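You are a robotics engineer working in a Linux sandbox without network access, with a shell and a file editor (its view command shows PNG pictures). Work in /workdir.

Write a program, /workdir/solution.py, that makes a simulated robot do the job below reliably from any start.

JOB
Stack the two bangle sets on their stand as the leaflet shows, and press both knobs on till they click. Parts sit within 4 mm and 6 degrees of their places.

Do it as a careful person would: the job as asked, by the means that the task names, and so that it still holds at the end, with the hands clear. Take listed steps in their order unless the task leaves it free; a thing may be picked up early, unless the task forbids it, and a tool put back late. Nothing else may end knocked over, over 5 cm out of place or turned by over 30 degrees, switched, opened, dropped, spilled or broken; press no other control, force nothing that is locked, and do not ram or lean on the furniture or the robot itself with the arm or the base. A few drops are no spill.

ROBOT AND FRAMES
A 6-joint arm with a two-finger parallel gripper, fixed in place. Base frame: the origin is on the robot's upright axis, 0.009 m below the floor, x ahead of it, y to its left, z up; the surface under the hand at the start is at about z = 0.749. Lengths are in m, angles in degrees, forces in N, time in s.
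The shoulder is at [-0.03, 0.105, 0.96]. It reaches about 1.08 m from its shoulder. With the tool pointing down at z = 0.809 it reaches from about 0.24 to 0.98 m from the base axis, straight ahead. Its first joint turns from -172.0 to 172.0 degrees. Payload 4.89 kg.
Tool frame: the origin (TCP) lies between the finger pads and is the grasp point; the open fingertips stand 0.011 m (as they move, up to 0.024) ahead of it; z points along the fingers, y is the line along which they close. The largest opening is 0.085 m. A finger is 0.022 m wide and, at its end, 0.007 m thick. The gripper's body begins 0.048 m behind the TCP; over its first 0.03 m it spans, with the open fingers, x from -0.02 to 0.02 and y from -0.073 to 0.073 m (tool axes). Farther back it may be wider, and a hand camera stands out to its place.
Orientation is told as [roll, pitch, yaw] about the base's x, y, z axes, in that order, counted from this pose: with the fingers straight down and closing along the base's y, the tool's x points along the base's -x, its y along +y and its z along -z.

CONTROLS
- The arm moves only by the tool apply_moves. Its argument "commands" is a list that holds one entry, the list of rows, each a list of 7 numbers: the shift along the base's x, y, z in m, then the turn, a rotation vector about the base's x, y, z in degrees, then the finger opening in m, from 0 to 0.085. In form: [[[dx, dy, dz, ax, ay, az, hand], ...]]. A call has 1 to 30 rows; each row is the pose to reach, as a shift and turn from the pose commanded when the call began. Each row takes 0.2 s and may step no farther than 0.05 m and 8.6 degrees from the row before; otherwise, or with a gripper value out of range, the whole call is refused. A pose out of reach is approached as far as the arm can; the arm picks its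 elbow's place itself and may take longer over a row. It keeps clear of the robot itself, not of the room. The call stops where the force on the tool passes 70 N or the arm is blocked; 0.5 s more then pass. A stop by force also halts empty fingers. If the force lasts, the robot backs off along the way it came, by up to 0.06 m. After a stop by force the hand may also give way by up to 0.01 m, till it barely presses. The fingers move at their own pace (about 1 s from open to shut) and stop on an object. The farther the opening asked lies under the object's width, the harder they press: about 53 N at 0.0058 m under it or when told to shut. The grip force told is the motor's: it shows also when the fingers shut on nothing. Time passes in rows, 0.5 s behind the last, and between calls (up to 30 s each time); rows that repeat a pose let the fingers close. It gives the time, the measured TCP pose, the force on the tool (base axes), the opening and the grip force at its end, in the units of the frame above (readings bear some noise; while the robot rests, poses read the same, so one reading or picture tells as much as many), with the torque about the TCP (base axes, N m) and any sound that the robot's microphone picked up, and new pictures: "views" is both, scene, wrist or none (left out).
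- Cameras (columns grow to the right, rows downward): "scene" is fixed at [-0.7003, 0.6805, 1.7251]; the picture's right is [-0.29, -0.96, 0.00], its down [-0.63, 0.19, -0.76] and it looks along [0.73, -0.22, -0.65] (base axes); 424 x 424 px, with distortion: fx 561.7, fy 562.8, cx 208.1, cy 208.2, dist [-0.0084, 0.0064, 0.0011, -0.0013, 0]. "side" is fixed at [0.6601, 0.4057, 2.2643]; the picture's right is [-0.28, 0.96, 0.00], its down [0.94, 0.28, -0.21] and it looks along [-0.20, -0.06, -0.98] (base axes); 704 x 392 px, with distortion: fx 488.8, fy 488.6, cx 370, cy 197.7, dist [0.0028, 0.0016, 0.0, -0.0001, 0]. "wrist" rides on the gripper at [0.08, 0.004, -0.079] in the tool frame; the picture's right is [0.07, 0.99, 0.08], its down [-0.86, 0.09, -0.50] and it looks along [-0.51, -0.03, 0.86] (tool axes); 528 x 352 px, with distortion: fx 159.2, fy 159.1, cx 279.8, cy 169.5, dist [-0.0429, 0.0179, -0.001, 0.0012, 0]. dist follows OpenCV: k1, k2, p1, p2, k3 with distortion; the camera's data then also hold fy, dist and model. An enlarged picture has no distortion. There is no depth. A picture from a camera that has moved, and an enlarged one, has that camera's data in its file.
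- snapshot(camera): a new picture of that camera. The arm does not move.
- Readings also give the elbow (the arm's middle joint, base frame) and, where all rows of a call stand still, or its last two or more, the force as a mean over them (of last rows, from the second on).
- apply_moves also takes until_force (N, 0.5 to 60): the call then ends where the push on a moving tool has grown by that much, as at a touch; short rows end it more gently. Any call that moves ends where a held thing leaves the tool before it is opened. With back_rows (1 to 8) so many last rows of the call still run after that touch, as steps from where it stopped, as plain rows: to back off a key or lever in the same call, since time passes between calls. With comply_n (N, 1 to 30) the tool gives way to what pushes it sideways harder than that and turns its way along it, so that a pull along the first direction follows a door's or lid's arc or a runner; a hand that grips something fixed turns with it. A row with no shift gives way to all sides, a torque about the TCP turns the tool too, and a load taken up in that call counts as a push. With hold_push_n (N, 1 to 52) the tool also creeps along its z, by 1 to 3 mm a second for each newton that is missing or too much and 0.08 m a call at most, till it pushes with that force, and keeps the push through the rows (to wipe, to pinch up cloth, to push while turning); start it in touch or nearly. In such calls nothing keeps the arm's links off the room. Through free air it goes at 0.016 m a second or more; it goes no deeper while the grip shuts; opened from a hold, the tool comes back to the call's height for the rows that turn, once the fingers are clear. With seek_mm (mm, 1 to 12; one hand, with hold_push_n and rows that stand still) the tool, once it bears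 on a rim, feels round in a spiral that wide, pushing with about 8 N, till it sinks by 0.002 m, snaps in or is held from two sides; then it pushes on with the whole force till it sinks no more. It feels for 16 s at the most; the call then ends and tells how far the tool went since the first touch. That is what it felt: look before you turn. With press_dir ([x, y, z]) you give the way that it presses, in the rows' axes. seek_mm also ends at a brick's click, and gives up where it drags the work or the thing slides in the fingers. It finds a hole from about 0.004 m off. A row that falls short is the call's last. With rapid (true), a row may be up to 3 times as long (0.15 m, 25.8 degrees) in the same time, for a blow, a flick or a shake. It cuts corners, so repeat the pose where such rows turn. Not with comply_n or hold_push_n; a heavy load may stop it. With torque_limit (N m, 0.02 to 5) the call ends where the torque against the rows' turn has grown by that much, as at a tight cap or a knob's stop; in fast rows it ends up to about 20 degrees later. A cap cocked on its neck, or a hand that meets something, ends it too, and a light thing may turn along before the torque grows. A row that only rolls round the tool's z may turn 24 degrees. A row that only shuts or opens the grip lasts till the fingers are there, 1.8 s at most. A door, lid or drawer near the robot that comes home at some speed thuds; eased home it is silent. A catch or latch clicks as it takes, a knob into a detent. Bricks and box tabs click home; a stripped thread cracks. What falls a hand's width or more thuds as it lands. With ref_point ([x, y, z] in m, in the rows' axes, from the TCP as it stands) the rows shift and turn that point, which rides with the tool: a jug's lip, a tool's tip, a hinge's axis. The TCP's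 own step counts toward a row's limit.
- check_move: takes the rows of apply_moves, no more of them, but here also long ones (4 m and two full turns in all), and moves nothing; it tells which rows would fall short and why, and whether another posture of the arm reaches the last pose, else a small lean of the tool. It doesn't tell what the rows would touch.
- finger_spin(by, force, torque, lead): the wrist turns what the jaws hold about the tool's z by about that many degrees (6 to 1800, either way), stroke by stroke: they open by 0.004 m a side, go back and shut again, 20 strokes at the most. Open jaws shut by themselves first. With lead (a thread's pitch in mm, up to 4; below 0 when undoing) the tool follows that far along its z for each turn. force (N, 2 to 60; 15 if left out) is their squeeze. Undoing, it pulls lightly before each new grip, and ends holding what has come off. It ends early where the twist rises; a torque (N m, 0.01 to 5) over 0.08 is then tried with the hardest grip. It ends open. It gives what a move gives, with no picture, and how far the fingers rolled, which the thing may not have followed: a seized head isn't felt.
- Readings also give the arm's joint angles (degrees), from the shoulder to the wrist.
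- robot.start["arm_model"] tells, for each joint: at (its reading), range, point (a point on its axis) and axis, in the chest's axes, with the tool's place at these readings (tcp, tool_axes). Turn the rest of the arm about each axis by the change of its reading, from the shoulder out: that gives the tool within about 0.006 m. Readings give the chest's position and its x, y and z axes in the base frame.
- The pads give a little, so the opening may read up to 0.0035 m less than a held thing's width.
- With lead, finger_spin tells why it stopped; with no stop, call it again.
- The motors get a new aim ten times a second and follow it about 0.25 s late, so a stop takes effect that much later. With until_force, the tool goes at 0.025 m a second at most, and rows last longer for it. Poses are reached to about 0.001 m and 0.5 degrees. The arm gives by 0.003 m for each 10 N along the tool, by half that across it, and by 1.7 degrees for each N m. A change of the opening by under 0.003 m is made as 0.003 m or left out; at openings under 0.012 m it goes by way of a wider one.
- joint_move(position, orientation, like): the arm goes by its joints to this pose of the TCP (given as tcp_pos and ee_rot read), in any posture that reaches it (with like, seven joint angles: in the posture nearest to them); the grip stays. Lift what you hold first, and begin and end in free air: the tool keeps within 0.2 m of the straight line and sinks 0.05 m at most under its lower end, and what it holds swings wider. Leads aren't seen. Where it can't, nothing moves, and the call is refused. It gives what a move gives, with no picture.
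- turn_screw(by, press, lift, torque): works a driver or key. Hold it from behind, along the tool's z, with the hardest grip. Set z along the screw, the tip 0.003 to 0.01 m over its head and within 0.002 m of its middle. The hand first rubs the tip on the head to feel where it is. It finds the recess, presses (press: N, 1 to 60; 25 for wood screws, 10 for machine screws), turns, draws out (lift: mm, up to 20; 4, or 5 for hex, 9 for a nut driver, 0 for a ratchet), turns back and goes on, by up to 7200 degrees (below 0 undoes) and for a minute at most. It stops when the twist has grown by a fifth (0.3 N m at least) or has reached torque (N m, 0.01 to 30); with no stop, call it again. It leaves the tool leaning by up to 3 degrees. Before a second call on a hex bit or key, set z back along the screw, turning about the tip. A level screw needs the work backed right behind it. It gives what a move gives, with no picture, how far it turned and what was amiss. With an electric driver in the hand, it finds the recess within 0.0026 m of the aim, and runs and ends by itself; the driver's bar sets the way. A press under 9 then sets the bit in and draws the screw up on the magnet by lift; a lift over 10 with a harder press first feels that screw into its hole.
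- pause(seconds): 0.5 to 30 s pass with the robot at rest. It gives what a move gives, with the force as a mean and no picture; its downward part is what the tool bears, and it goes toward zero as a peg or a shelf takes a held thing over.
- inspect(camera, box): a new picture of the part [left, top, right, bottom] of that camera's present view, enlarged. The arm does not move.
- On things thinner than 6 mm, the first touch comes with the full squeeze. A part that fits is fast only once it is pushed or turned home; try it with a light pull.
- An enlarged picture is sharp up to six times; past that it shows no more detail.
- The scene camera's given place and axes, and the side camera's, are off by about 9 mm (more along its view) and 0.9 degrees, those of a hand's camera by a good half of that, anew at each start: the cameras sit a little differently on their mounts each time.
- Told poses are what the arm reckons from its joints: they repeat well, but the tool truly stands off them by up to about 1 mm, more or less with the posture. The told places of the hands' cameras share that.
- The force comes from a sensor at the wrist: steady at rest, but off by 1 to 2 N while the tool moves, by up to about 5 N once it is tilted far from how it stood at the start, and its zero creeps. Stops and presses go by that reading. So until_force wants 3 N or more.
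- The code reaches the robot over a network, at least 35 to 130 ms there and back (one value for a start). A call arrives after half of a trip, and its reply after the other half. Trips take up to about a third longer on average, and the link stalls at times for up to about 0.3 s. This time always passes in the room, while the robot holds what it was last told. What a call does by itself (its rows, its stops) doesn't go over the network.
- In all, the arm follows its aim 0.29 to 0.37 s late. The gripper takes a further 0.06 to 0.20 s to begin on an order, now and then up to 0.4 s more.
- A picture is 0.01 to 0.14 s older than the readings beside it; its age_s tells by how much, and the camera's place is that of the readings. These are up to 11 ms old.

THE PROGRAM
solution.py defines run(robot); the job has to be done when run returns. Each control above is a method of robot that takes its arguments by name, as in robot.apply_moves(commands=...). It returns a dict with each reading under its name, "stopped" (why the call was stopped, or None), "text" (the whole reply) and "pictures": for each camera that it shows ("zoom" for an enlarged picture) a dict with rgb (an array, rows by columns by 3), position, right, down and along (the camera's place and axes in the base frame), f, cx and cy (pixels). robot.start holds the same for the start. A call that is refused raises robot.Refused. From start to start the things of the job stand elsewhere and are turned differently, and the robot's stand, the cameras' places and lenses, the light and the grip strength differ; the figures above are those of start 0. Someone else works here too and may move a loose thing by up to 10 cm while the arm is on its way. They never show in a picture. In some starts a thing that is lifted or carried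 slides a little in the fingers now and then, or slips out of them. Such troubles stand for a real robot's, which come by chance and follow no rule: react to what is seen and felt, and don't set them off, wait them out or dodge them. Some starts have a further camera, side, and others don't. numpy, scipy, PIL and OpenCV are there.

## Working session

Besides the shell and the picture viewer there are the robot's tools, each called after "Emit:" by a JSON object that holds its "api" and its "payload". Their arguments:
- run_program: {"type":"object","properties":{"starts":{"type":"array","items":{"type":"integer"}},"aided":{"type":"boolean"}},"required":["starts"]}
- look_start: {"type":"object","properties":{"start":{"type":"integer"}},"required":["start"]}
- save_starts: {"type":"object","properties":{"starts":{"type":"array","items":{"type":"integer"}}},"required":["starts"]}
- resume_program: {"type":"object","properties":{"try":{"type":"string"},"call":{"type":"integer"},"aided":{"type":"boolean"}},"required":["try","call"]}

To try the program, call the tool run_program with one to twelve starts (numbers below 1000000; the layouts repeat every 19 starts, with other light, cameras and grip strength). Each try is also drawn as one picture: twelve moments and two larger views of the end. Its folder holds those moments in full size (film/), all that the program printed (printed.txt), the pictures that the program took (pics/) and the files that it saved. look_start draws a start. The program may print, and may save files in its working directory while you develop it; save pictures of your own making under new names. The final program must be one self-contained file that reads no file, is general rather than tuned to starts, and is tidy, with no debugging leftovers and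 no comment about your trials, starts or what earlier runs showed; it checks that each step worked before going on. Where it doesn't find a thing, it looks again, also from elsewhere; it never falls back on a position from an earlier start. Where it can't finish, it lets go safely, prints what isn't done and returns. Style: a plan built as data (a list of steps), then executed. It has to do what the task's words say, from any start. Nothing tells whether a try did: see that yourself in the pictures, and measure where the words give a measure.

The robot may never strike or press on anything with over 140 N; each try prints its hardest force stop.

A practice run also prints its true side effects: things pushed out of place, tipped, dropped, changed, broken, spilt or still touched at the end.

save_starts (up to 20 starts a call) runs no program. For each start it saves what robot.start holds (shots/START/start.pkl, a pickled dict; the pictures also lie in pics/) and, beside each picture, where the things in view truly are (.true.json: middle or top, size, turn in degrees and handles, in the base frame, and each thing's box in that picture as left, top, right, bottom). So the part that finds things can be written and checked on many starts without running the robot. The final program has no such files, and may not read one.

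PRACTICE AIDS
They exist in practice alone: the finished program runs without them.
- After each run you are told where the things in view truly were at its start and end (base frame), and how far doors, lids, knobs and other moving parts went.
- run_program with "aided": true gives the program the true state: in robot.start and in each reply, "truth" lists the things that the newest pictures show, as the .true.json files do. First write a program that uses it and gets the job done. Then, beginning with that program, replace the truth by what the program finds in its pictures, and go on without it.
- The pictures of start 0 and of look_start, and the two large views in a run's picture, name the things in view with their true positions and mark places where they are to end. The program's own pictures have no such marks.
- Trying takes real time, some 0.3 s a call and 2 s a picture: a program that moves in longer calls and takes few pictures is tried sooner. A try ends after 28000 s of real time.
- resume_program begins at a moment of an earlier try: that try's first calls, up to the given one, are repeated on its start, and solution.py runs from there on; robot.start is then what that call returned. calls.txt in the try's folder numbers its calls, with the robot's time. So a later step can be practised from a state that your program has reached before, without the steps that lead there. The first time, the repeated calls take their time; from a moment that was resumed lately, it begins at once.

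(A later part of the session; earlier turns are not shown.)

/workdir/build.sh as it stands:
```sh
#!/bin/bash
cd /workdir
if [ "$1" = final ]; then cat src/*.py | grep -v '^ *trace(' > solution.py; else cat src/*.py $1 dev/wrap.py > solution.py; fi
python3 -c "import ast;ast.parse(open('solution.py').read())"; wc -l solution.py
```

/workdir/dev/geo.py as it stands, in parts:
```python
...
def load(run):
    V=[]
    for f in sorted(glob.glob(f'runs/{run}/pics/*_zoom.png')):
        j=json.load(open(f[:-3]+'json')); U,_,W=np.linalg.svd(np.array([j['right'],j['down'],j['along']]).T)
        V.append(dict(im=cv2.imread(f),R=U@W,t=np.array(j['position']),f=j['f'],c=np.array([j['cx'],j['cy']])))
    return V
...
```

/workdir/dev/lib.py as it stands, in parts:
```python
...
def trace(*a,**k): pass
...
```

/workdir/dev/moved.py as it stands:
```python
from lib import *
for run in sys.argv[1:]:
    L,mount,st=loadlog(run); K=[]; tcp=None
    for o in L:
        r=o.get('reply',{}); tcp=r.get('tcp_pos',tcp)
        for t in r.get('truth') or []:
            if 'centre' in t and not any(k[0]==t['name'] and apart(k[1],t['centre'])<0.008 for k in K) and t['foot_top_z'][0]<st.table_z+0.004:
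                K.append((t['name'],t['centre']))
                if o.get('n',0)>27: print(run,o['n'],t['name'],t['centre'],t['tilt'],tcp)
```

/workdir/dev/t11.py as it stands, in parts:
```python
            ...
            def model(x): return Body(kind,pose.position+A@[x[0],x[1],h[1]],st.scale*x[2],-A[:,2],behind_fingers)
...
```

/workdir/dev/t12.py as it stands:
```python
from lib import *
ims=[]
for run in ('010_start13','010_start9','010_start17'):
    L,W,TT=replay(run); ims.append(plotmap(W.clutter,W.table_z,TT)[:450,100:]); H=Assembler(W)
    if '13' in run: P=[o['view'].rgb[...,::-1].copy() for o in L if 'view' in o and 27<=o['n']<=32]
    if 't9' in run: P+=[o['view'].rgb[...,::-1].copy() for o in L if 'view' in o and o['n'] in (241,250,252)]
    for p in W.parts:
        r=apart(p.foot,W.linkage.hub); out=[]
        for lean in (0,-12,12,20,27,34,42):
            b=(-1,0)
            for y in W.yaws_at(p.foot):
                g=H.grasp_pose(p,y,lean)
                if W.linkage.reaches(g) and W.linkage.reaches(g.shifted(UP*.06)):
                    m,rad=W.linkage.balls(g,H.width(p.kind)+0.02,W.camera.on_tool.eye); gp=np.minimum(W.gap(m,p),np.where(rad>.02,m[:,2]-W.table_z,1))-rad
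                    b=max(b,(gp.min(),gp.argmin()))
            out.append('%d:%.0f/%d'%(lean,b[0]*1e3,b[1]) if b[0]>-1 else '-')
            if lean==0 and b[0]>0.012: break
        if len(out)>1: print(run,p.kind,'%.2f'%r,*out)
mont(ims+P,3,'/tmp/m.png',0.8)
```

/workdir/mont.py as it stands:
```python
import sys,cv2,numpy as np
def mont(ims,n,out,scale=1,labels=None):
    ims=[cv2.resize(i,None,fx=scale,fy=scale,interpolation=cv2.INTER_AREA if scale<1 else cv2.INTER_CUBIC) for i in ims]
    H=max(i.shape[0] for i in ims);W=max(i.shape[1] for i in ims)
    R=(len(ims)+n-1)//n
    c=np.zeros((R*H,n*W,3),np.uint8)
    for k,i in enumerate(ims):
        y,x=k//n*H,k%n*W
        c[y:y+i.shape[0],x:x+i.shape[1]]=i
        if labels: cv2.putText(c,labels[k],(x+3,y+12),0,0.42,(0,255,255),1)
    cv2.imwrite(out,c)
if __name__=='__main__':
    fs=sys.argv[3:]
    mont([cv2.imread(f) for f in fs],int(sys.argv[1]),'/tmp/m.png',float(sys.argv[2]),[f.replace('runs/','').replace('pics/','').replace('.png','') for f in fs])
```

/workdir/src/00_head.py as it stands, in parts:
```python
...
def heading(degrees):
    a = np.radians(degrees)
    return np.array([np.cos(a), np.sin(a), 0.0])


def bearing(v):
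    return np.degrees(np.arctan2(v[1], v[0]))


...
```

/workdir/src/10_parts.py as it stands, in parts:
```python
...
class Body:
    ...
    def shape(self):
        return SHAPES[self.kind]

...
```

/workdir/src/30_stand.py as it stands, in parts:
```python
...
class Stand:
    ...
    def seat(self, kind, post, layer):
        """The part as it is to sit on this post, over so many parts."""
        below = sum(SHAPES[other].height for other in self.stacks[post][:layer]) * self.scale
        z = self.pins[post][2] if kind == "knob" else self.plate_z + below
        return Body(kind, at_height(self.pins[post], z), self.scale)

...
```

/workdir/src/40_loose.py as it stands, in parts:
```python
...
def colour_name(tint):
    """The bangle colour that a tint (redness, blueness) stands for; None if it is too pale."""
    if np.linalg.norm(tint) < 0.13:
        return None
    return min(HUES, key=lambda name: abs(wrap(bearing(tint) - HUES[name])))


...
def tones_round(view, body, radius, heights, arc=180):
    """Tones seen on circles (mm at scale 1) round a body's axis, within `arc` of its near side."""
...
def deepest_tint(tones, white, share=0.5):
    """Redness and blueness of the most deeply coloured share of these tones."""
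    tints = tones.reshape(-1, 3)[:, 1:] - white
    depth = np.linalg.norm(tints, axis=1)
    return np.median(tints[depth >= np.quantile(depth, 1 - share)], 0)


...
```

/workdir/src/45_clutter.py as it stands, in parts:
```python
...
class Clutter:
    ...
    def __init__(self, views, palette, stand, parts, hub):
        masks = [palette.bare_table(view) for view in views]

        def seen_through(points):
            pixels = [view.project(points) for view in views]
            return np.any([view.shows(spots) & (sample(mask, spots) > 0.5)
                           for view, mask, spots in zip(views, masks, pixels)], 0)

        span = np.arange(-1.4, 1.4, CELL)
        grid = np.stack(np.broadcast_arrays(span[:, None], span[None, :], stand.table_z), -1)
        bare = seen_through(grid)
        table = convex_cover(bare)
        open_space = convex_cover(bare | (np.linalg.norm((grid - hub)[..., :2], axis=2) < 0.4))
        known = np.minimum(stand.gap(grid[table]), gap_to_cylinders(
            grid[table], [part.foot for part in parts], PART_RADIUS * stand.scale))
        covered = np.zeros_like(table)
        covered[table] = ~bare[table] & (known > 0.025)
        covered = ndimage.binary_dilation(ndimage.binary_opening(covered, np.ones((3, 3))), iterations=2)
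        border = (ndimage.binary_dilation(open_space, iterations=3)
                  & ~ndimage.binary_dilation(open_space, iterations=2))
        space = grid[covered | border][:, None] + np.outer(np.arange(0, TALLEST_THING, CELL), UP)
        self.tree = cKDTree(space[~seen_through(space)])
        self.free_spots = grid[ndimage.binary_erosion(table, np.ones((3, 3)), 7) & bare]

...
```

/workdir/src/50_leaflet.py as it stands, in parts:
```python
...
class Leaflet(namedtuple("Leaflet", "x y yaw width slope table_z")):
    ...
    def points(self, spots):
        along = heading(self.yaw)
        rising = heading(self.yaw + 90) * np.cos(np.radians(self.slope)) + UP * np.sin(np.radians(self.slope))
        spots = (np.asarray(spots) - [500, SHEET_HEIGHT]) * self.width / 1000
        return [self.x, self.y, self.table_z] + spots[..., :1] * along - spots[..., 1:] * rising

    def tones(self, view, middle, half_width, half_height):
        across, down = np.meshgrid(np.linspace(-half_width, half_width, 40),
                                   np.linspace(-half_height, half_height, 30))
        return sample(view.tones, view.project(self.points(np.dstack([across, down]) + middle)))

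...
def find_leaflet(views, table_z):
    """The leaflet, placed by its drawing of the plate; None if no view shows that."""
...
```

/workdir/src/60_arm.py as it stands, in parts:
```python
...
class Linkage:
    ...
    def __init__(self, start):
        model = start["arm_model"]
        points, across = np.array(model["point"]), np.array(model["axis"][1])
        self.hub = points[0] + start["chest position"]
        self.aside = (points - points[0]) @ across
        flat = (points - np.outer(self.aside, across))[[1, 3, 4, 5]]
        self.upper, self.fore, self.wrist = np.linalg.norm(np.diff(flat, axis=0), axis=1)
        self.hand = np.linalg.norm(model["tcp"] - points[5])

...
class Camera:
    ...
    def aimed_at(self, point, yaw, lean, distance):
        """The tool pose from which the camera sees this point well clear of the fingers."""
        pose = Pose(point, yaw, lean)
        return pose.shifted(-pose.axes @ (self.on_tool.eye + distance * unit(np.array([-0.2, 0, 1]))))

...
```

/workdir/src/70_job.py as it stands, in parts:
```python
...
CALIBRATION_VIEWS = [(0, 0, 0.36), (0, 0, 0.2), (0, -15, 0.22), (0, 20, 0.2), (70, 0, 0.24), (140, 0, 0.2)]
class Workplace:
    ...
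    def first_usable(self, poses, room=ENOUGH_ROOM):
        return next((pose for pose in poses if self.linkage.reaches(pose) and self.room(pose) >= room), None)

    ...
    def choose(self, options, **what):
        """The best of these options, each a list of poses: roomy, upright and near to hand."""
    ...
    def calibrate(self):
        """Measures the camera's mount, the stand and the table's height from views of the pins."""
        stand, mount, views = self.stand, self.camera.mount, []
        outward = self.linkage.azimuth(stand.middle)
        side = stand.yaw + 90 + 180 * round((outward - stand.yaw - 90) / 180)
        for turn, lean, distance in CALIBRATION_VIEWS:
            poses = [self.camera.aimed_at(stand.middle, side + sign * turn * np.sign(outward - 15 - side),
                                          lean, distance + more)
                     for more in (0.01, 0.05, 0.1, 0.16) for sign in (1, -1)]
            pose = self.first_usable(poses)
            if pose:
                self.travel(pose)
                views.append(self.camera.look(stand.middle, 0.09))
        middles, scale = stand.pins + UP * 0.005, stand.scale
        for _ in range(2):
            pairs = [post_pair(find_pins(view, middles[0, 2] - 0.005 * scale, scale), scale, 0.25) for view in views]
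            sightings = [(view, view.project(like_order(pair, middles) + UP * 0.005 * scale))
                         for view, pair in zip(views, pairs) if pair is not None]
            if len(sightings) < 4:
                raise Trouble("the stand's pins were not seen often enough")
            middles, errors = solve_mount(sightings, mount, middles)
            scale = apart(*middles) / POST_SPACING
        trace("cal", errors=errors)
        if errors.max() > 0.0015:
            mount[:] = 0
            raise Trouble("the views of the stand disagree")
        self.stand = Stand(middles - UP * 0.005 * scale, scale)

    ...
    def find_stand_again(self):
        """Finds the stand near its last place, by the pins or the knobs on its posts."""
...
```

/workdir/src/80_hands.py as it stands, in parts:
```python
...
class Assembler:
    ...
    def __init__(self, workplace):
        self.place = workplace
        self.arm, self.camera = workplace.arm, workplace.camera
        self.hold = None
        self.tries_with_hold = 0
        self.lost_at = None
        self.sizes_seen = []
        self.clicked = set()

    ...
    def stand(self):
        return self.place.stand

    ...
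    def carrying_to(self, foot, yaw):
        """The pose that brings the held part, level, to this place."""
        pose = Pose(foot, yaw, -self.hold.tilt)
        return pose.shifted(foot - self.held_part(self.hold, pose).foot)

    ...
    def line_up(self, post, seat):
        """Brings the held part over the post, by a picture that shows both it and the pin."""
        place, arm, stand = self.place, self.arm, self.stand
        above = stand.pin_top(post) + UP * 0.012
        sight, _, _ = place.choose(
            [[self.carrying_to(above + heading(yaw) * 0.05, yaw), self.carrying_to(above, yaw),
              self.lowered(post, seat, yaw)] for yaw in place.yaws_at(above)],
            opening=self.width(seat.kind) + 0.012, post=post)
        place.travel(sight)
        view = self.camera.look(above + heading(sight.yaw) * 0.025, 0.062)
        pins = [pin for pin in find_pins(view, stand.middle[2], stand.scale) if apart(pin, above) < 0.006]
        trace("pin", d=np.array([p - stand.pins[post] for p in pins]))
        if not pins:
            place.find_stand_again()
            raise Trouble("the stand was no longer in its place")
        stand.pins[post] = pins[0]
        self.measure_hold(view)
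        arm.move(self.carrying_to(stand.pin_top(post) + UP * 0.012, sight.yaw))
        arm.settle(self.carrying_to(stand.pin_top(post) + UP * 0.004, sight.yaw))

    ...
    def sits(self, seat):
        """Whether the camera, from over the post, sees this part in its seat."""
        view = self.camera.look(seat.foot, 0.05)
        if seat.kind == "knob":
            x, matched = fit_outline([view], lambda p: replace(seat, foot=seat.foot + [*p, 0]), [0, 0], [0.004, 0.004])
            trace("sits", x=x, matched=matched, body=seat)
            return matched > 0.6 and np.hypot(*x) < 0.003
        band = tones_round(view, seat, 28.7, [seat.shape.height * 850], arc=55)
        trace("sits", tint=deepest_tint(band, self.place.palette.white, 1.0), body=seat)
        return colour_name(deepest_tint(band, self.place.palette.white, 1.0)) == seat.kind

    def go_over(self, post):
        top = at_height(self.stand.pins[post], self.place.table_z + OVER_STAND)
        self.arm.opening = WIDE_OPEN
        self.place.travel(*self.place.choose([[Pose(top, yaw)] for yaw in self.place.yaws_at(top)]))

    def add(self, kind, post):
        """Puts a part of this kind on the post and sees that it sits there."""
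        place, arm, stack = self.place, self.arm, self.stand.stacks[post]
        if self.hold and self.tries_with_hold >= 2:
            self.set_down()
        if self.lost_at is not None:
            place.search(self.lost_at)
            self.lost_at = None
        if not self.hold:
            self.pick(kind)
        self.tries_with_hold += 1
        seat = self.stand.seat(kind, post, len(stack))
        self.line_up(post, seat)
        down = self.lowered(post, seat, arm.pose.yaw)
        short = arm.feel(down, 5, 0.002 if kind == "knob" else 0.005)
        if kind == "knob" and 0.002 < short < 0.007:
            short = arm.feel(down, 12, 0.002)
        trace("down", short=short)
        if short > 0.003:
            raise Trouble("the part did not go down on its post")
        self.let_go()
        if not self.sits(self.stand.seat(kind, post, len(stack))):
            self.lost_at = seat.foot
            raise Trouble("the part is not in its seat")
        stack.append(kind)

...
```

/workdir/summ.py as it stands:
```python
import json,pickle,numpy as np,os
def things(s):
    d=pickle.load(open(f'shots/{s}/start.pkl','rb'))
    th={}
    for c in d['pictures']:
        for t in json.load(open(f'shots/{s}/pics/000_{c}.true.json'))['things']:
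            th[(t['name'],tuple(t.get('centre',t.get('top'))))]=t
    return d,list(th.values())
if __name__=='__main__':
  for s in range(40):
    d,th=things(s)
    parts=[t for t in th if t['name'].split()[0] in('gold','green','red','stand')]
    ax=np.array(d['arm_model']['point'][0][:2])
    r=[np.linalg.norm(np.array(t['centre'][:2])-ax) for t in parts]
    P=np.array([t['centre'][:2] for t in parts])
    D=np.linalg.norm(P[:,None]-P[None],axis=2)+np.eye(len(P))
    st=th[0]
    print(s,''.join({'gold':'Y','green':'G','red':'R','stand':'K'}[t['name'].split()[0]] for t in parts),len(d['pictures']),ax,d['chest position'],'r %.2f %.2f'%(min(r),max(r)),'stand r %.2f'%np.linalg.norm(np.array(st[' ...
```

View /tmp/m.png

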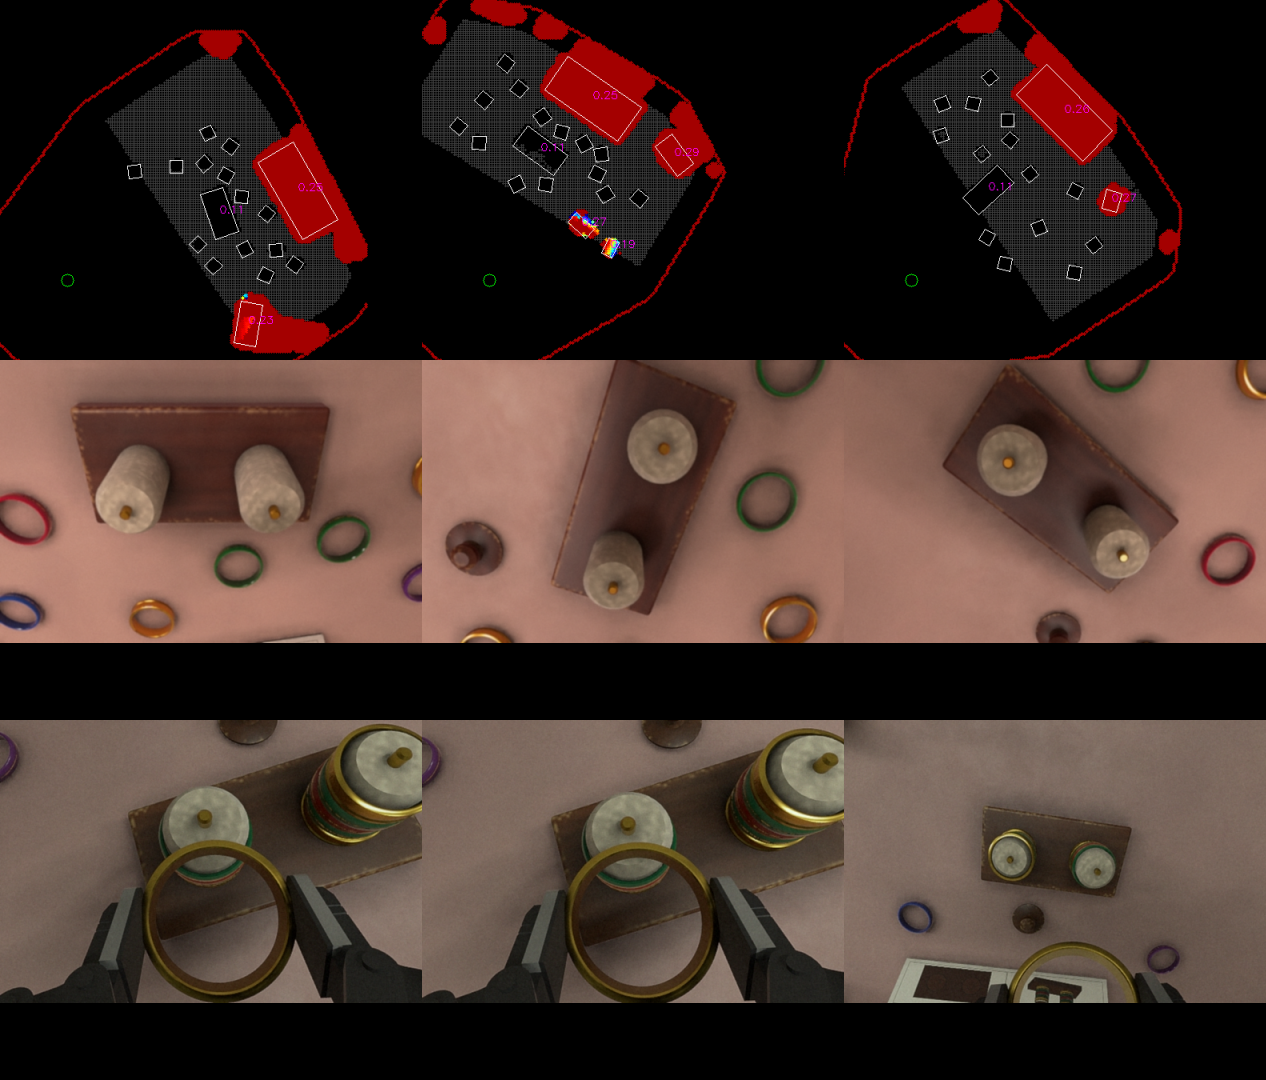

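```bash
cd /workdir && python3 - <<'E'
s=open('src/60_arm.py').read()
s=s.replace('''[[1, 3, 4, 5]]
        self.upper, self.fore, self.wrist = np.linalg.norm(np.diff(flat, axis=0), axis=1)
        self.hand = np.linalg.norm(model["tcp"] - points[5])''','''[[1, 3, 4]]
        self.upper, self.fore = np.linalg.norm(np.diff(flat, axis=0), axis=1)
        self.wrist, self.hand = np.abs(np.array(model["axis"][5:7]) @ (model["tcp"] - points[5]))''')
open('src/60_arm.py','w').write(s)
s=open('src/50_leaflet.py').read()
s=s.replace('''    def tones(self''','''    def leaves_free(self, points):
        """Which of these points lie in the air over the sloping sheet."""
        offset = points - [self.x, self.y, self.table_z]
        behind = offset @ heading(self.yaw + 90)
        return ((np.abs(offset @ heading(self.yaw)) < self.width / 2 + 0.03) & (behind > -0.04)
                & (offset[..., 2] > (behind + 0.008) * np.tan(np.radians(self.slope))))

    def tones(self''')
open('src/50_leaflet.py','w').write(s)
s=open('src/45_clutter.py').read()
s=s.replace("        self.tree = cKDTree(space[~seen_through(space)])\n","""        filled, leaflet = space[~seen_through(space)], find_leaflet(views, stand.table_z)
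        self.tree = cKDTree(filled[~leaflet.leaves_free(filled)] if leaflet else filled)
""")
open('src/55_clutter.py','w').write(s)
import os; os.remove('src/45_clutter.py')
s=open('src/70_job.py').read()
s=s.replace('''            poses = [self.camera.aimed_at(stand.middle, side + sign * turn * np.sign(outward - 15 - side),
                                          lean, distance + more)
                     for more in (0.01, 0.05, 0.1, 0.16) for sign in (1, -1)]
            pose = self.first_usable(poses)''','''            pose = self.first_usable(
                self.camera.aimed_at(stand.middle, side + sign * turn, lean + tip, distance + more)
                for more, tip, sign in product((0.01, 0.05, 0.1, 0.16), (0, -10, 10, -20), (way, -way)))''')
s=s.replace("        for turn, lean, distance in CALIBRATION_VIEWS:","        way = 1 if side < outward - 15 else -1\n        for turn, lean, distance in CALIBRATION_VIEWS:")
open('src/70_job.py','w').write(s)
s=open('src/80_hands.py').read()
s=s.replace('''        sight, _, _ = place.choose(
            [[self.carrying_to(above + heading(yaw) * 0.05, yaw)''','''        beyond = 0.052 + 0.0004 * max(-self.hold.tilt, 0)
        sight, _, _ = place.choose(
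            [[self.carrying_to(above + heading(yaw) * beyond, yaw)''').replace("heading(sight.yaw) * 0.025, 0.062)","heading(sight.yaw) * beyond / 2, beyond + 0.012)")
a=s.index('        if seat.kind == "knob":\n            x, matched'); b=s.index("    def go_over")
s=s[:a]+'''        if seat.kind == "knob":
            tint = deepest_tint(tones_round(view, seat, 19, [7], arc=90), self.place.palette.white, 1.0)
            trace("sits", tint=tint, body=seat)
            return tint[0] > 0.08
        band = tones_round(view, seat, 28.7, [seat.shape.height * 850], arc=55)
        trace("sits", tint=deepest_tint(band, self.place.palette.white, 1.0), body=seat)
        return colour_name(deepest_tint(band, self.place.palette.white, 1.0)) == seat.kind

'''+s[b:]
s=s.replace('''        if self.hold and self.tries_with_hold >= 2:''','''        if self.seat_in_doubt:
            place.find_stand_again()
            self.go_over(post)
            self.seat_in_doubt = False
            if self.sits(self.stand.seat(kind, post, len(stack))):
                stack.append(kind)
                return
            self.lost_at = self.stand.pins[post]
        if self.hold and self.tries_with_hold >= 2:''').replace("            self.lost_at = seat.foot\n","            self.seat_in_doubt = True\n").replace("        self.sizes_seen = []\n","        self.seat_in_doubt = False\n        self.sizes_seen = []\n")
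open('src/80_hands.py','w').write(s)
E
timeout 300 python3 dev/t12.py; ./build.sh
```

```text
[array([0.7289, 0.3031]), array([0.7353, 0.2874]), array([0.7377, 0.2972])]
010_start13 knob 0.91 - -12:58/14 12:70/20 20:70/20 27:70/20 34:68/6 42:62/6
010_start13 gold 0.94 - -12:43/14 12:31/10 20:37/3 27:43/52 34:40/3 42:36/52
010_start13 blue 0.94 - -12:37/47 12:37/47 20:45/3 27:46/3 34:42/52 42:27/2
010_start13 purple 0.94 - -12:31/14 12:40/14 20:46/14 27:43/56 34:36/56 42:31/18
010_start13 green 1.01 - - - - 27:-54/47 34:16/47 42:36/16
010_start13 green 0.88 0:-63/47 -12:-20/47 12:-20/47 20:8/47 27:32/47 34:45/9 42:40/9
010_start9 blue 0.75 0:-17/44 -12:11/43 12:13/43 20:25/43 27:27/3 34:23/2 42:21/9
010_start9 green 0.67 0:-58/46 -12:-17/45 12:-17/45 20:1/45 27:10/1 34:13/43 42:21/9
010_start9 green 0.64 0:-63/46 -12:-25/45 12:-25/45 20:-3/45 27:9/44 34:13/43 42:9/41
010_start9 red 0.76 0:-32/45 -12:-3/44 12:-3/44 20:5/42 27:1/42 34:-2/42 42:-13/42
010_start9 gold 0.97 - - - 20:48/47 27:58/6 34:44/2 42:44/2
010_start17 knob 0.97 - - - 20:70/20 27:70/20 34:68/6 42:62/6
1426 solution.py
```

Emit:
{"api": "run_program", "payload": {"starts": [13,14,15,16,18,28], "aided": true}}

```text
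start 13: the program ran to its end; ended at 468 s after 298 calls; force stops 0; side effects: none; picture: runs/011_start13/film.png
truly, at the start (base frame, m): bangle stand middle [0.737, 0.297, 0.788], turned -71.0 degrees; gold bangle middle [0.71, 0.062, 0.743], turned -44.0 degrees; gold bangle middle [0.948, 0.295, 0.743], turned -38.0 degrees; green bangle middle [0.766, 0.466, 0.742], turned 149.0 degrees; green bangle middle [0.944, 0.021, 0.742], turned -114.0 degrees; red bangle middle [0.543, 0.507, 0.742], turned 0.0 degrees; red bangle middle [0.849, 0.137, 0.742], turned 116.0 degrees; green bangle middle [1.073, 0.068, 0.742], turned 144.0 degrees; green bangle middle [0.836, 0.371, 0.742], turned -96.0 degrees; gold bangle middle [0.358, 0.483, 0.743], turned 6.0 degrees; gold bangle middle [0.669, 0.518, 0.743], turned 133.0 degrees; stand knob middle [0.686, 0.656, 0.752], turned 114.0 degrees; stand knob middle [0.641, 0.158, 0.752], turned 136.0 degrees
truly, at the end (base frame, m): bangle stand middle [0.737, 0.297, 0.788], turned -71.0 degrees; gold bangle middle [0.754, 0.247, 0.819], turned -39.0 degrees; gold bangle middle [0.754, 0.248, 0.766], turned -42.0 degrees; green bangle middle [0.72, 0.346, 0.78], turned 162.0 degrees; green bangle middle [0.754, 0.247, 0.805], turned -108.0 degrees; red bangle middle [0.72, 0.346, 0.793], turned 12.0 degrees; red bangle middle [0.753, 0.246, 0.793], turned 81.0 degrees; green bangle middle [0.719, 0.347, 0.805], turned 138.0 degrees; green bangle middle [0.754, 0.246, 0.78], turned -83.0 degrees; gold bangle middle [0.72, 0.347, 0.819], turned 2.0 degrees; gold bangle middle [0.719, 0.348, 0.766], turned 131.0 degrees; stand knob middle [0.72, 0.347, 0.849], turned 114.0 degrees;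 stand knob middle [0.754, 0.247, 0.849], turned 134.0 degrees; purple bangle middle [0.786, 0.595, 0.742], turned 143.0 degrees
set a knob on post 2: stopped in row 12: the held thing left the tool; the commanded pose is now the measured one
Done: gold, green, red, green, gold and both knobs.

start 14: the program ran to its end; ended at 441 s after 273 calls; force stops 0; side effects: none; picture: runs/011_start14/film.png
truly, at the start (base frame, m): bangle stand middle [0.416, 0.402, 0.807], turned -51.0 degrees; gold bangle middle [0.315, 0.562, 0.757], turned -103.0 degrees; gold bangle middle [0.449, 0.106, 0.757], turned -4.0 degrees; green bangle middle [0.309, 0.822, 0.755], turned 139.0 degrees; green bangle middle [0.557, 0.081, 0.755], turned 23.0 degrees; red bangle middle [0.52, 0.442, 0.755], turned -73.0 degrees; red bangle middle [0.659, 0.083, 0.755], turned 65.0 degrees; green bangle middle [0.123, 0.736, 0.755], turned 112.0 degrees; green bangle middle [0.523, 0.575, 0.755], turned -105.0 degrees; gold bangle middle [0.092, 0.532, 0.757], turned 73.0 degrees; gold bangle middle [0.278, 0.331, 0.757], turned -86.0 degrees; stand knob middle [0.163, 0.612, 0.767], turned -94.0 degrees; stand knob middle [0.524, 0.237, 0.767], turned 32.0 degrees; face wash tube middle [0.845, 0.126, 0.842], turned 129.0 degrees; blue bangle middle [0.717, 0.276, 0.755], turned 127.0 degrees
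truly, at the end (base frame, m): bangle stand middle [0.416, 0.402, 0.807], turned -51.0 degrees; gold bangle middle [0.453, 0.356, 0.782], turned -95.0 degrees; gold bangle middle [0.379, 0.447, 0.841], turned 0.0 degrees; green bangle middle [0.379, 0.447, 0.825], turned 135.0 degrees; green bangle middle [0.454, 0.356, 0.798], turned 26.0 degrees; red bangle middle [0.379, 0.447, 0.812], turned -65.0 degrees; red bangle middle [0.453, 0.356, 0.812], turned 68.0 degrees; green bangle middle [0.453, 0.356, 0.825], turned 113.0 degrees; green bangle middle [0.38, 0.447, 0.798], turned -106.0 degrees; gold bangle middle [0.452, 0.356, 0.841], turned 68.0 degrees; gold bangle middle [0.379, 0.447, 0.782], turned -86.0 degrees; stand knob middle [0.453, 0.356, 0.874], turned -94.0 degrees; stand knob middle [0.379, 0.447, 0.874], turned 30.0 degrees
Done: gold, green, red, green, gold and both knobs.

start 15: the program ran to its end; ended at 447 s after 277 calls; force stops 0; side effects: none; picture: runs/011_start15/film.png
truly, at the start (base frame, m): bangle stand middle [0.541, 0.277, 0.795], turned -76.0 degrees; gold bangle middle [0.306, 0.232, 0.75], turned -38.0 degrees; gold bangle middle [0.697, 0.245, 0.75], turned 75.0 degrees; green bangle middle [0.257, 0.598, 0.748], turned -90.0 degrees; green bangle middle [0.709, -0.05, 0.748], turned 178.0 degrees; red bangle middle [0.641, 0.013, 0.748], turned -166.0 degrees; red bangle middle [0.858, -0.032, 0.748], turned -124.0 degrees; green bangle middle [0.504, 0.48, 0.748], turned -109.0 degrees; green bangle middle [0.391, 0.146, 0.748], turned 68.0 degrees; gold bangle middle [0.398, 0.426, 0.75], turned 27.0 degrees; gold bangle middle [0.412, 0.073, 0.75], turned -176.0 degrees; stand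 knob middle [0.184, 0.516, 0.759], turned -110.0 degrees; stand knob middle [0.634, 0.363, 0.759], turned -144.0 degrees; blue bangle middle [0.781, 0.089, 0.748], turned 134.0 degrees
truly, at the end (base frame, m): bangle stand middle [0.541, 0.277, 0.795], turned -76.0 degrees; gold bangle middle [0.527, 0.329, 0.825], turned -37.0 degrees; gold bangle middle [0.527, 0.329, 0.773], turned 78.0 degrees; green bangle middle [0.554, 0.226, 0.811], turned -89.0 degrees; green bangle middle [0.527, 0.329, 0.811], turned 176.0 degrees; red bangle middle [0.528, 0.329, 0.799], turned -164.0 degrees; red bangle middle [0.554, 0.226, 0.799], turned -131.0 degrees; green bangle middle [0.554, 0.227, 0.787], turned -114.0 degrees; green bangle middle [0.527, 0.329, 0.787], turned 57.0 degrees; gold bangle middle [0.554, 0.226, 0.773], turned 30.0 degrees; gold bangle middle [0.553, 0.227, 0.825], turned -175.0 degrees; stand knob middle [0.554, 0.226, 0.855], turned -132.0 degrees; stand knob middle [0.527, 0.329, 0.855], turned -142.0 degrees
Done: gold, green, red, green, gold and both knobs.

start 16: the program ran to its end; ended at 474 s after 282 calls; force stops 0; side effects: none; picture: runs/011_start16/film.png
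truly, at the start (base frame, m): bangle stand middle [0.38, 0.413, 0.798], turned -147.0 degrees; gold bangle middle [0.15, 0.75, 0.749], turned 178.0 degrees; gold bangle middle [0.203, 0.451, 0.749], turned -101.0 degrees; green bangle middle [0.911, 0.242, 0.748], turned 86.0 degrees; green bangle middle [0.466, 0.172, 0.748], turned -60.0 degrees; red bangle middle [0.63, 0.481, 0.748], turned -63.0 degrees; red bangle middle [0.55, 0.529, 0.748], turned -72.0 degrees; green bangle middle [0.354, 0.592, 0.748], turned -53.0 degrees; green bangle middle [0.751, 0.1, 0.748], turned 13.0 degrees; gold bangle middle [0.158, 0.616, 0.749], turned 113.0 degrees; gold bangle middle [0.563, 0.319, 0.749], turned -74.0 degrees; stand knob middle [0.413, 0.892, 0.759], turned -111.0 degrees; stand knob middle [0.812, 0.328, 0.759], turned -107.0 degrees; blue bangle middle [0.736, 0.41, 0.748], turned 109.0 degrees
truly, at the end (base frame, m): bangle stand middle [0.38, 0.413, 0.798], turned -147.0 degrees; gold bangle middle [0.427, 0.443, 0.831], turned -178.0 degrees; gold bangle middle [0.332, 0.38, 0.774], turned -98.0 degrees; green bangle middle [0.427, 0.443, 0.816], turned 88.0 degrees; green bangle middle [0.428, 0.443, 0.789], turned -58.0 degrees; red bangle middle [0.427, 0.443, 0.803], turned -66.0 degrees; red bangle middle [0.331, 0.381, 0.803], turned -70.0 degrees; green bangle middle [0.332, 0.381, 0.789], turned -51.0 degrees; green bangle middle [0.331, 0.38, 0.816], turned 15.0 degrees; gold bangle middle [0.331, 0.381, 0.831], turned 112.0 degrees; gold bangle middle [0.428, 0.443, 0.774], turned -115.0 degrees; stand knob middle [0.428, 0.444, 0.863], turned -114.0 degrees; stand knob middle [0.332, 0.382, 0.863], turned -104.0 degrees
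Done: gold, green, red, green, gold and both knobs.

start 18: the program ran to its end; ended at 487 s after 286 calls; force stops 0; side effects: none; picture: runs/011_start18/film.png
truly, at the start (base frame, m): bangle stand middle [0.373, 0.252, 0.793], turned 145.0 degrees; gold bangle middle [0.278, 0.531, 0.743], turned -85.0 degrees; gold bangle middle [0.46, 0.493, 0.743], turned 44.0 degrees; green bangle middle [0.656, 0.473, 0.742], turned 129.0 degrees; green bangle middle [0.866, 0.127, 0.742], turned -25.0 degrees; red bangle middle [0.414, 0.758, 0.742], turned -89.0 degrees; red bangle middle [0.61, 0.332, 0.742], turned 25.0 degrees; green bangle middle [0.251, 0.67, 0.742], turned -139.0 degrees; green bangle middle [0.714, 0.27, 0.742], turned 40.0 degrees; gold bangle middle [0.426, 0.081, 0.743], turned -73.0 degrees; gold bangle middle [0.613, 0.209, 0.743], turned -107.0 degrees; stand knob middle [0.415, 0.59, 0.753], turned 102.0 degrees; stand knob middle [0.799, -0.027, 0.753], turned 57.0 degrees; toilet roll middle [0.585, 0.021, 0.784], turned 151.0 degrees
truly, at the end (base frame, m): bangle stand middle [0.373, 0.252, 0.793], turned 145.0 degrees; gold bangle middle [0.42, 0.219, 0.826], turned -86.0 degrees; gold bangle middle [0.325, 0.286, 0.826], turned 42.0 degrees; green bangle middle [0.42, 0.22, 0.784], turned 133.0 degrees; green bangle middle [0.42, 0.218, 0.811], turned -31.0 degrees; red bangle middle [0.421, 0.219, 0.797], turned -91.0 degrees; red bangle middle [0.326, 0.286, 0.797], turned 23.0 degrees; green bangle middle [0.327, 0.286, 0.811], turned -135.0 degrees; green bangle middle [0.326, 0.286, 0.784], turned 35.0 degrees; gold bangle middle [0.326, 0.286, 0.768], turned -75.0 degrees; gold bangle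 middle [0.42, 0.219, 0.768], turned -91.0 degrees; stand knob middle [0.326, 0.286, 0.859], turned 101.0 degrees; stand knob middle [0.42, 0.219, 0.859], turned 53.0 degrees; toilet roll middle [0.585, 0.021, 0.784], turned 151.0 degrees
put a gold bangle on post 1 as layer 1: the part was no longer in its place
Done: gold, green, red, green, gold and both knobs.

start 28: the program ran to its end; ended at 487 s after 298 calls; force stops 0; side effects: none; picture: runs/011_start28/film.png
truly, at the start (base frame, m): bangle stand middle [0.287, 0.577, 0.798], turned -36.0 degrees; gold bangle middle [0.481, 0.608, 0.75], turned -151.0 degrees; gold bangle middle [0.295, 0.727, 0.75], turned -55.0 degrees; green bangle middle [0.035, 0.803, 0.749], turned -131.0 degrees; green bangle middle [0.577, 0.382, 0.749], turned -58.0 degrees; red bangle middle [0.727, 0.363, 0.749], turned 48.0 degrees; red bangle middle [0.31, 0.426, 0.749], turned -98.0 degrees; green bangle middle [0.54, 0.473, 0.749], turned -116.0 degrees; green bangle middle [0.181, 0.428, 0.749], turned -65.0 degrees; gold bangle middle [0.012, 0.611, 0.75], turned 87.0 degrees; gold bangle middle [0.132, 0.965, 0.75], turned -38.0 degrees; stand knob middle [-0.079, 0.687, 0.76], turned -42.0 degrees; stand knob middle [0.38, 0.659, 0.76], turned 164.0 degrees; blue bangle middle [0.558, 0.56, 0.749], turned -170.0 degrees
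truly, at the end (base frame, m): bangle stand middle [0.287, 0.577, 0.798], turned -36.0 degrees; gold bangle middle [0.242, 0.609, 0.775], turned -164.0 degrees; gold bangle middle [0.333, 0.544, 0.775], turned -59.0 degrees; green bangle middle [0.333, 0.544, 0.815], turned -131.0 degrees; green bangle middle [0.242, 0.61, 0.815], turned -61.0 degrees; red bangle middle [0.241, 0.61, 0.802], turned 51.0 degrees; red bangle middle [0.334, 0.544, 0.802], turned -100.0 degrees; green bangle middle [0.241, 0.61, 0.789], turned -114.0 degrees; green bangle middle [0.333, 0.543, 0.789], turned -62.0 degrees; gold bangle middle [0.331, 0.544, 0.83], turned 86.0 degrees; gold bangle middle [0.243, 0.61, 0.83], turned -35.0 degrees; stand knob middle [0.242, 0.61, 0.862], turned -31.0 degrees; stand knob middle [0.332, 0.544, 0.862], turned 161.0 degrees; purple bangle middle [0.191, 0.853, 0.749], turned 140.0 degrees; leaflet middle [0.521, 0.808, 0.868], turned -35.0 degrees
put a red bangle on post 1 as layer 3: stopped in row 4: the held thing left the tool; the commanded pose is now the measured one
Done: gold, green, red, green, gold and both knobs.
```

```bash
cd /workdir; cat > dev/rep.py <<'E'
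from lib import *
np.set_printoptions(precision=3)
TI={}
for run in sorted(sum((glob.glob(f'runs/{a}*') for a in sys.argv[1:]),[])):
    L=pickle.load(open(run+'/log.pkl','rb')); g=lambda t:[o for o in L if o.get('tag')==t]
    if not g('stand'): print(run,'no stand'); continue
    z=g('stand')[-1]['z']
    print(run[5:],'cal %d/%.1f'%(len(g('cal')[-1]['errors']),g('cal')[-1]['errors'].max()*1e3),'n',len(g('stand')[-1]['parts'])//2,'leaf',len(g('leaflet')),'lean',[(round(o['lean'] or 0),round(o['cost'])) for o in g('choose') if 6<o['cost']<1e9],'hold %.2f'%min([o['matched'] for o in g('hold')] or [0]),'pin %.1f'%max([np.abs(o['d']).max()*1e3 for o in g('pin') if len(o['d'])] or [0]),'down %.1f'%max([o['short']*1e3 for o in g('down')] or [0]),'F',[o['force'] for o in g('press')][-1:])
    for o in g('sits'): TI.setdefault(o['_body'][0],[]).append(o['tint'])
    prev=None
    for o in L:
        r=o.get('reply',{})
        if o.get('tag')=='hold': h=o
        if o.get('tag')=='slid': print('    slid',h['_body'][0],(o['found']-h['hold'])*[1e3,1e3,1e3,1],'m %.2f -> %.2f dx %.1f size %.3f'%(h['matched'],o['matched'],h['dx']*1e3,h['size']))
        if 'left the tool' in str(r.get('stopped')): print('    slip',o['n'],r['stopped'][:18],'from',np.array(prev['tcp_pos'])-[0,0,z],'at',np.array(r['tcp_pos'])-[0,0,z],'dt %.1f'%(r['t']-prev['t']),r['opening'],r.get('heard'))
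        elif r.get('heard') not in (None,'snap') or (r.get('stopped') and 'was asked' not in r['stopped']): print('    ',o['n'],r.get('heard'),r.get('stopped'))
        if 'tcp_pos' in r: prev=r
for k,v in TI.items():
    v=np.array(v); h=np.array([bearing(t) for t in v]); print(k,len(v),'hue %.0f..%.0f depth %.2f red %.2f'%(h.min(),h.max(),np.linalg.norm(v,axis=1).min(),v[:,0].min()))
E
python3 dev/rep.py 011; python3 dev/moved.py 011_start13 011_start28 011_start18; ls runs/011_start13/film | head -3
```

```text
011_start13 cal 6/0.6 n 14 leaf 4 lean [(27, 7), (42, 7), (42, 7)] hold 0.89 pin 0.5 down 1.3 F [14]
    slid gold [ 0.159  0.841  1.39  -0.52 ] m 0.99 -> 0.99 dx 1.4 size 0.983
    slip 266 stopped in row 12: from [0.682 0.656 0.039] at [0.67  0.38  0.157] dt 2.8 0.0 None
011_start14 cal 6/0.2 n 14 leaf 1 lean [] hold 0.94 pin 0.7 down 0.6 F [14]
011_start15 cal 6/0.3 n 14 leaf 1 lean [] hold 0.97 pin 0.6 down 0.7 F [14]
011_start16 cal 6/0.3 n 14 leaf 2 lean [] hold 0.55 pin 0.9 down 0.6 F [14]
    slid knob [ 1.08   0.866  4.153 -0.2  ] m 0.55 -> 0.96 dx 0.7 size 1.025
011_start18 cal 6/0.1 n 14 leaf 1 lean [(27, 6), (42, 16), (42, 7)] hold 0.93 pin 0.8 down 1.0 F [6]
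011_start28 cal 6/0.2 n 14 leaf 1 lean [] hold 0.62 pin 0.7 down 1.1 F [25]
    slip 128 stopped in row 4:  from [0.31  0.425 0.022] at [0.311 0.425 0.142] dt 1.5 0.0099 None
    slid green [ 0.208 -0.134 -5.635 -0.461] m 0.62 -> 0.99 dx -3.3 size 1.025
gold 24 hue -80..-53 depth 0.54 red 0.14
green 24 hue -158..-118 depth 0.28 red -0.97
red 12 hue -4..20 depth 0.69 red 0.69
knob 12 hue -23..21 depth 0.16 red 0.16
011_start13 29 leaflet [1.087, 0.397, 0.861] 0 [0.7669, 0.3123, 0.9764]
011_start13 29 blue bangle [0.989, 0.132, 0.742] 0 [0.7669, 0.3123, 0.9764]
011_start13 266 stand knob [0.664, 0.451, 0.752] 0 [0.6698, 0.38, 0.8914]
011_start28 171 henna box [0.244, 1.117, 0.791] 0 [0.0366, 0.8024, 0.922]
011_start18 45 gold bangle [0.383, 0.119, 0.743] 0 [0.4262, 0.0808, 0.8065]
00_0s.png
01_26s.png
02_58s.png
```

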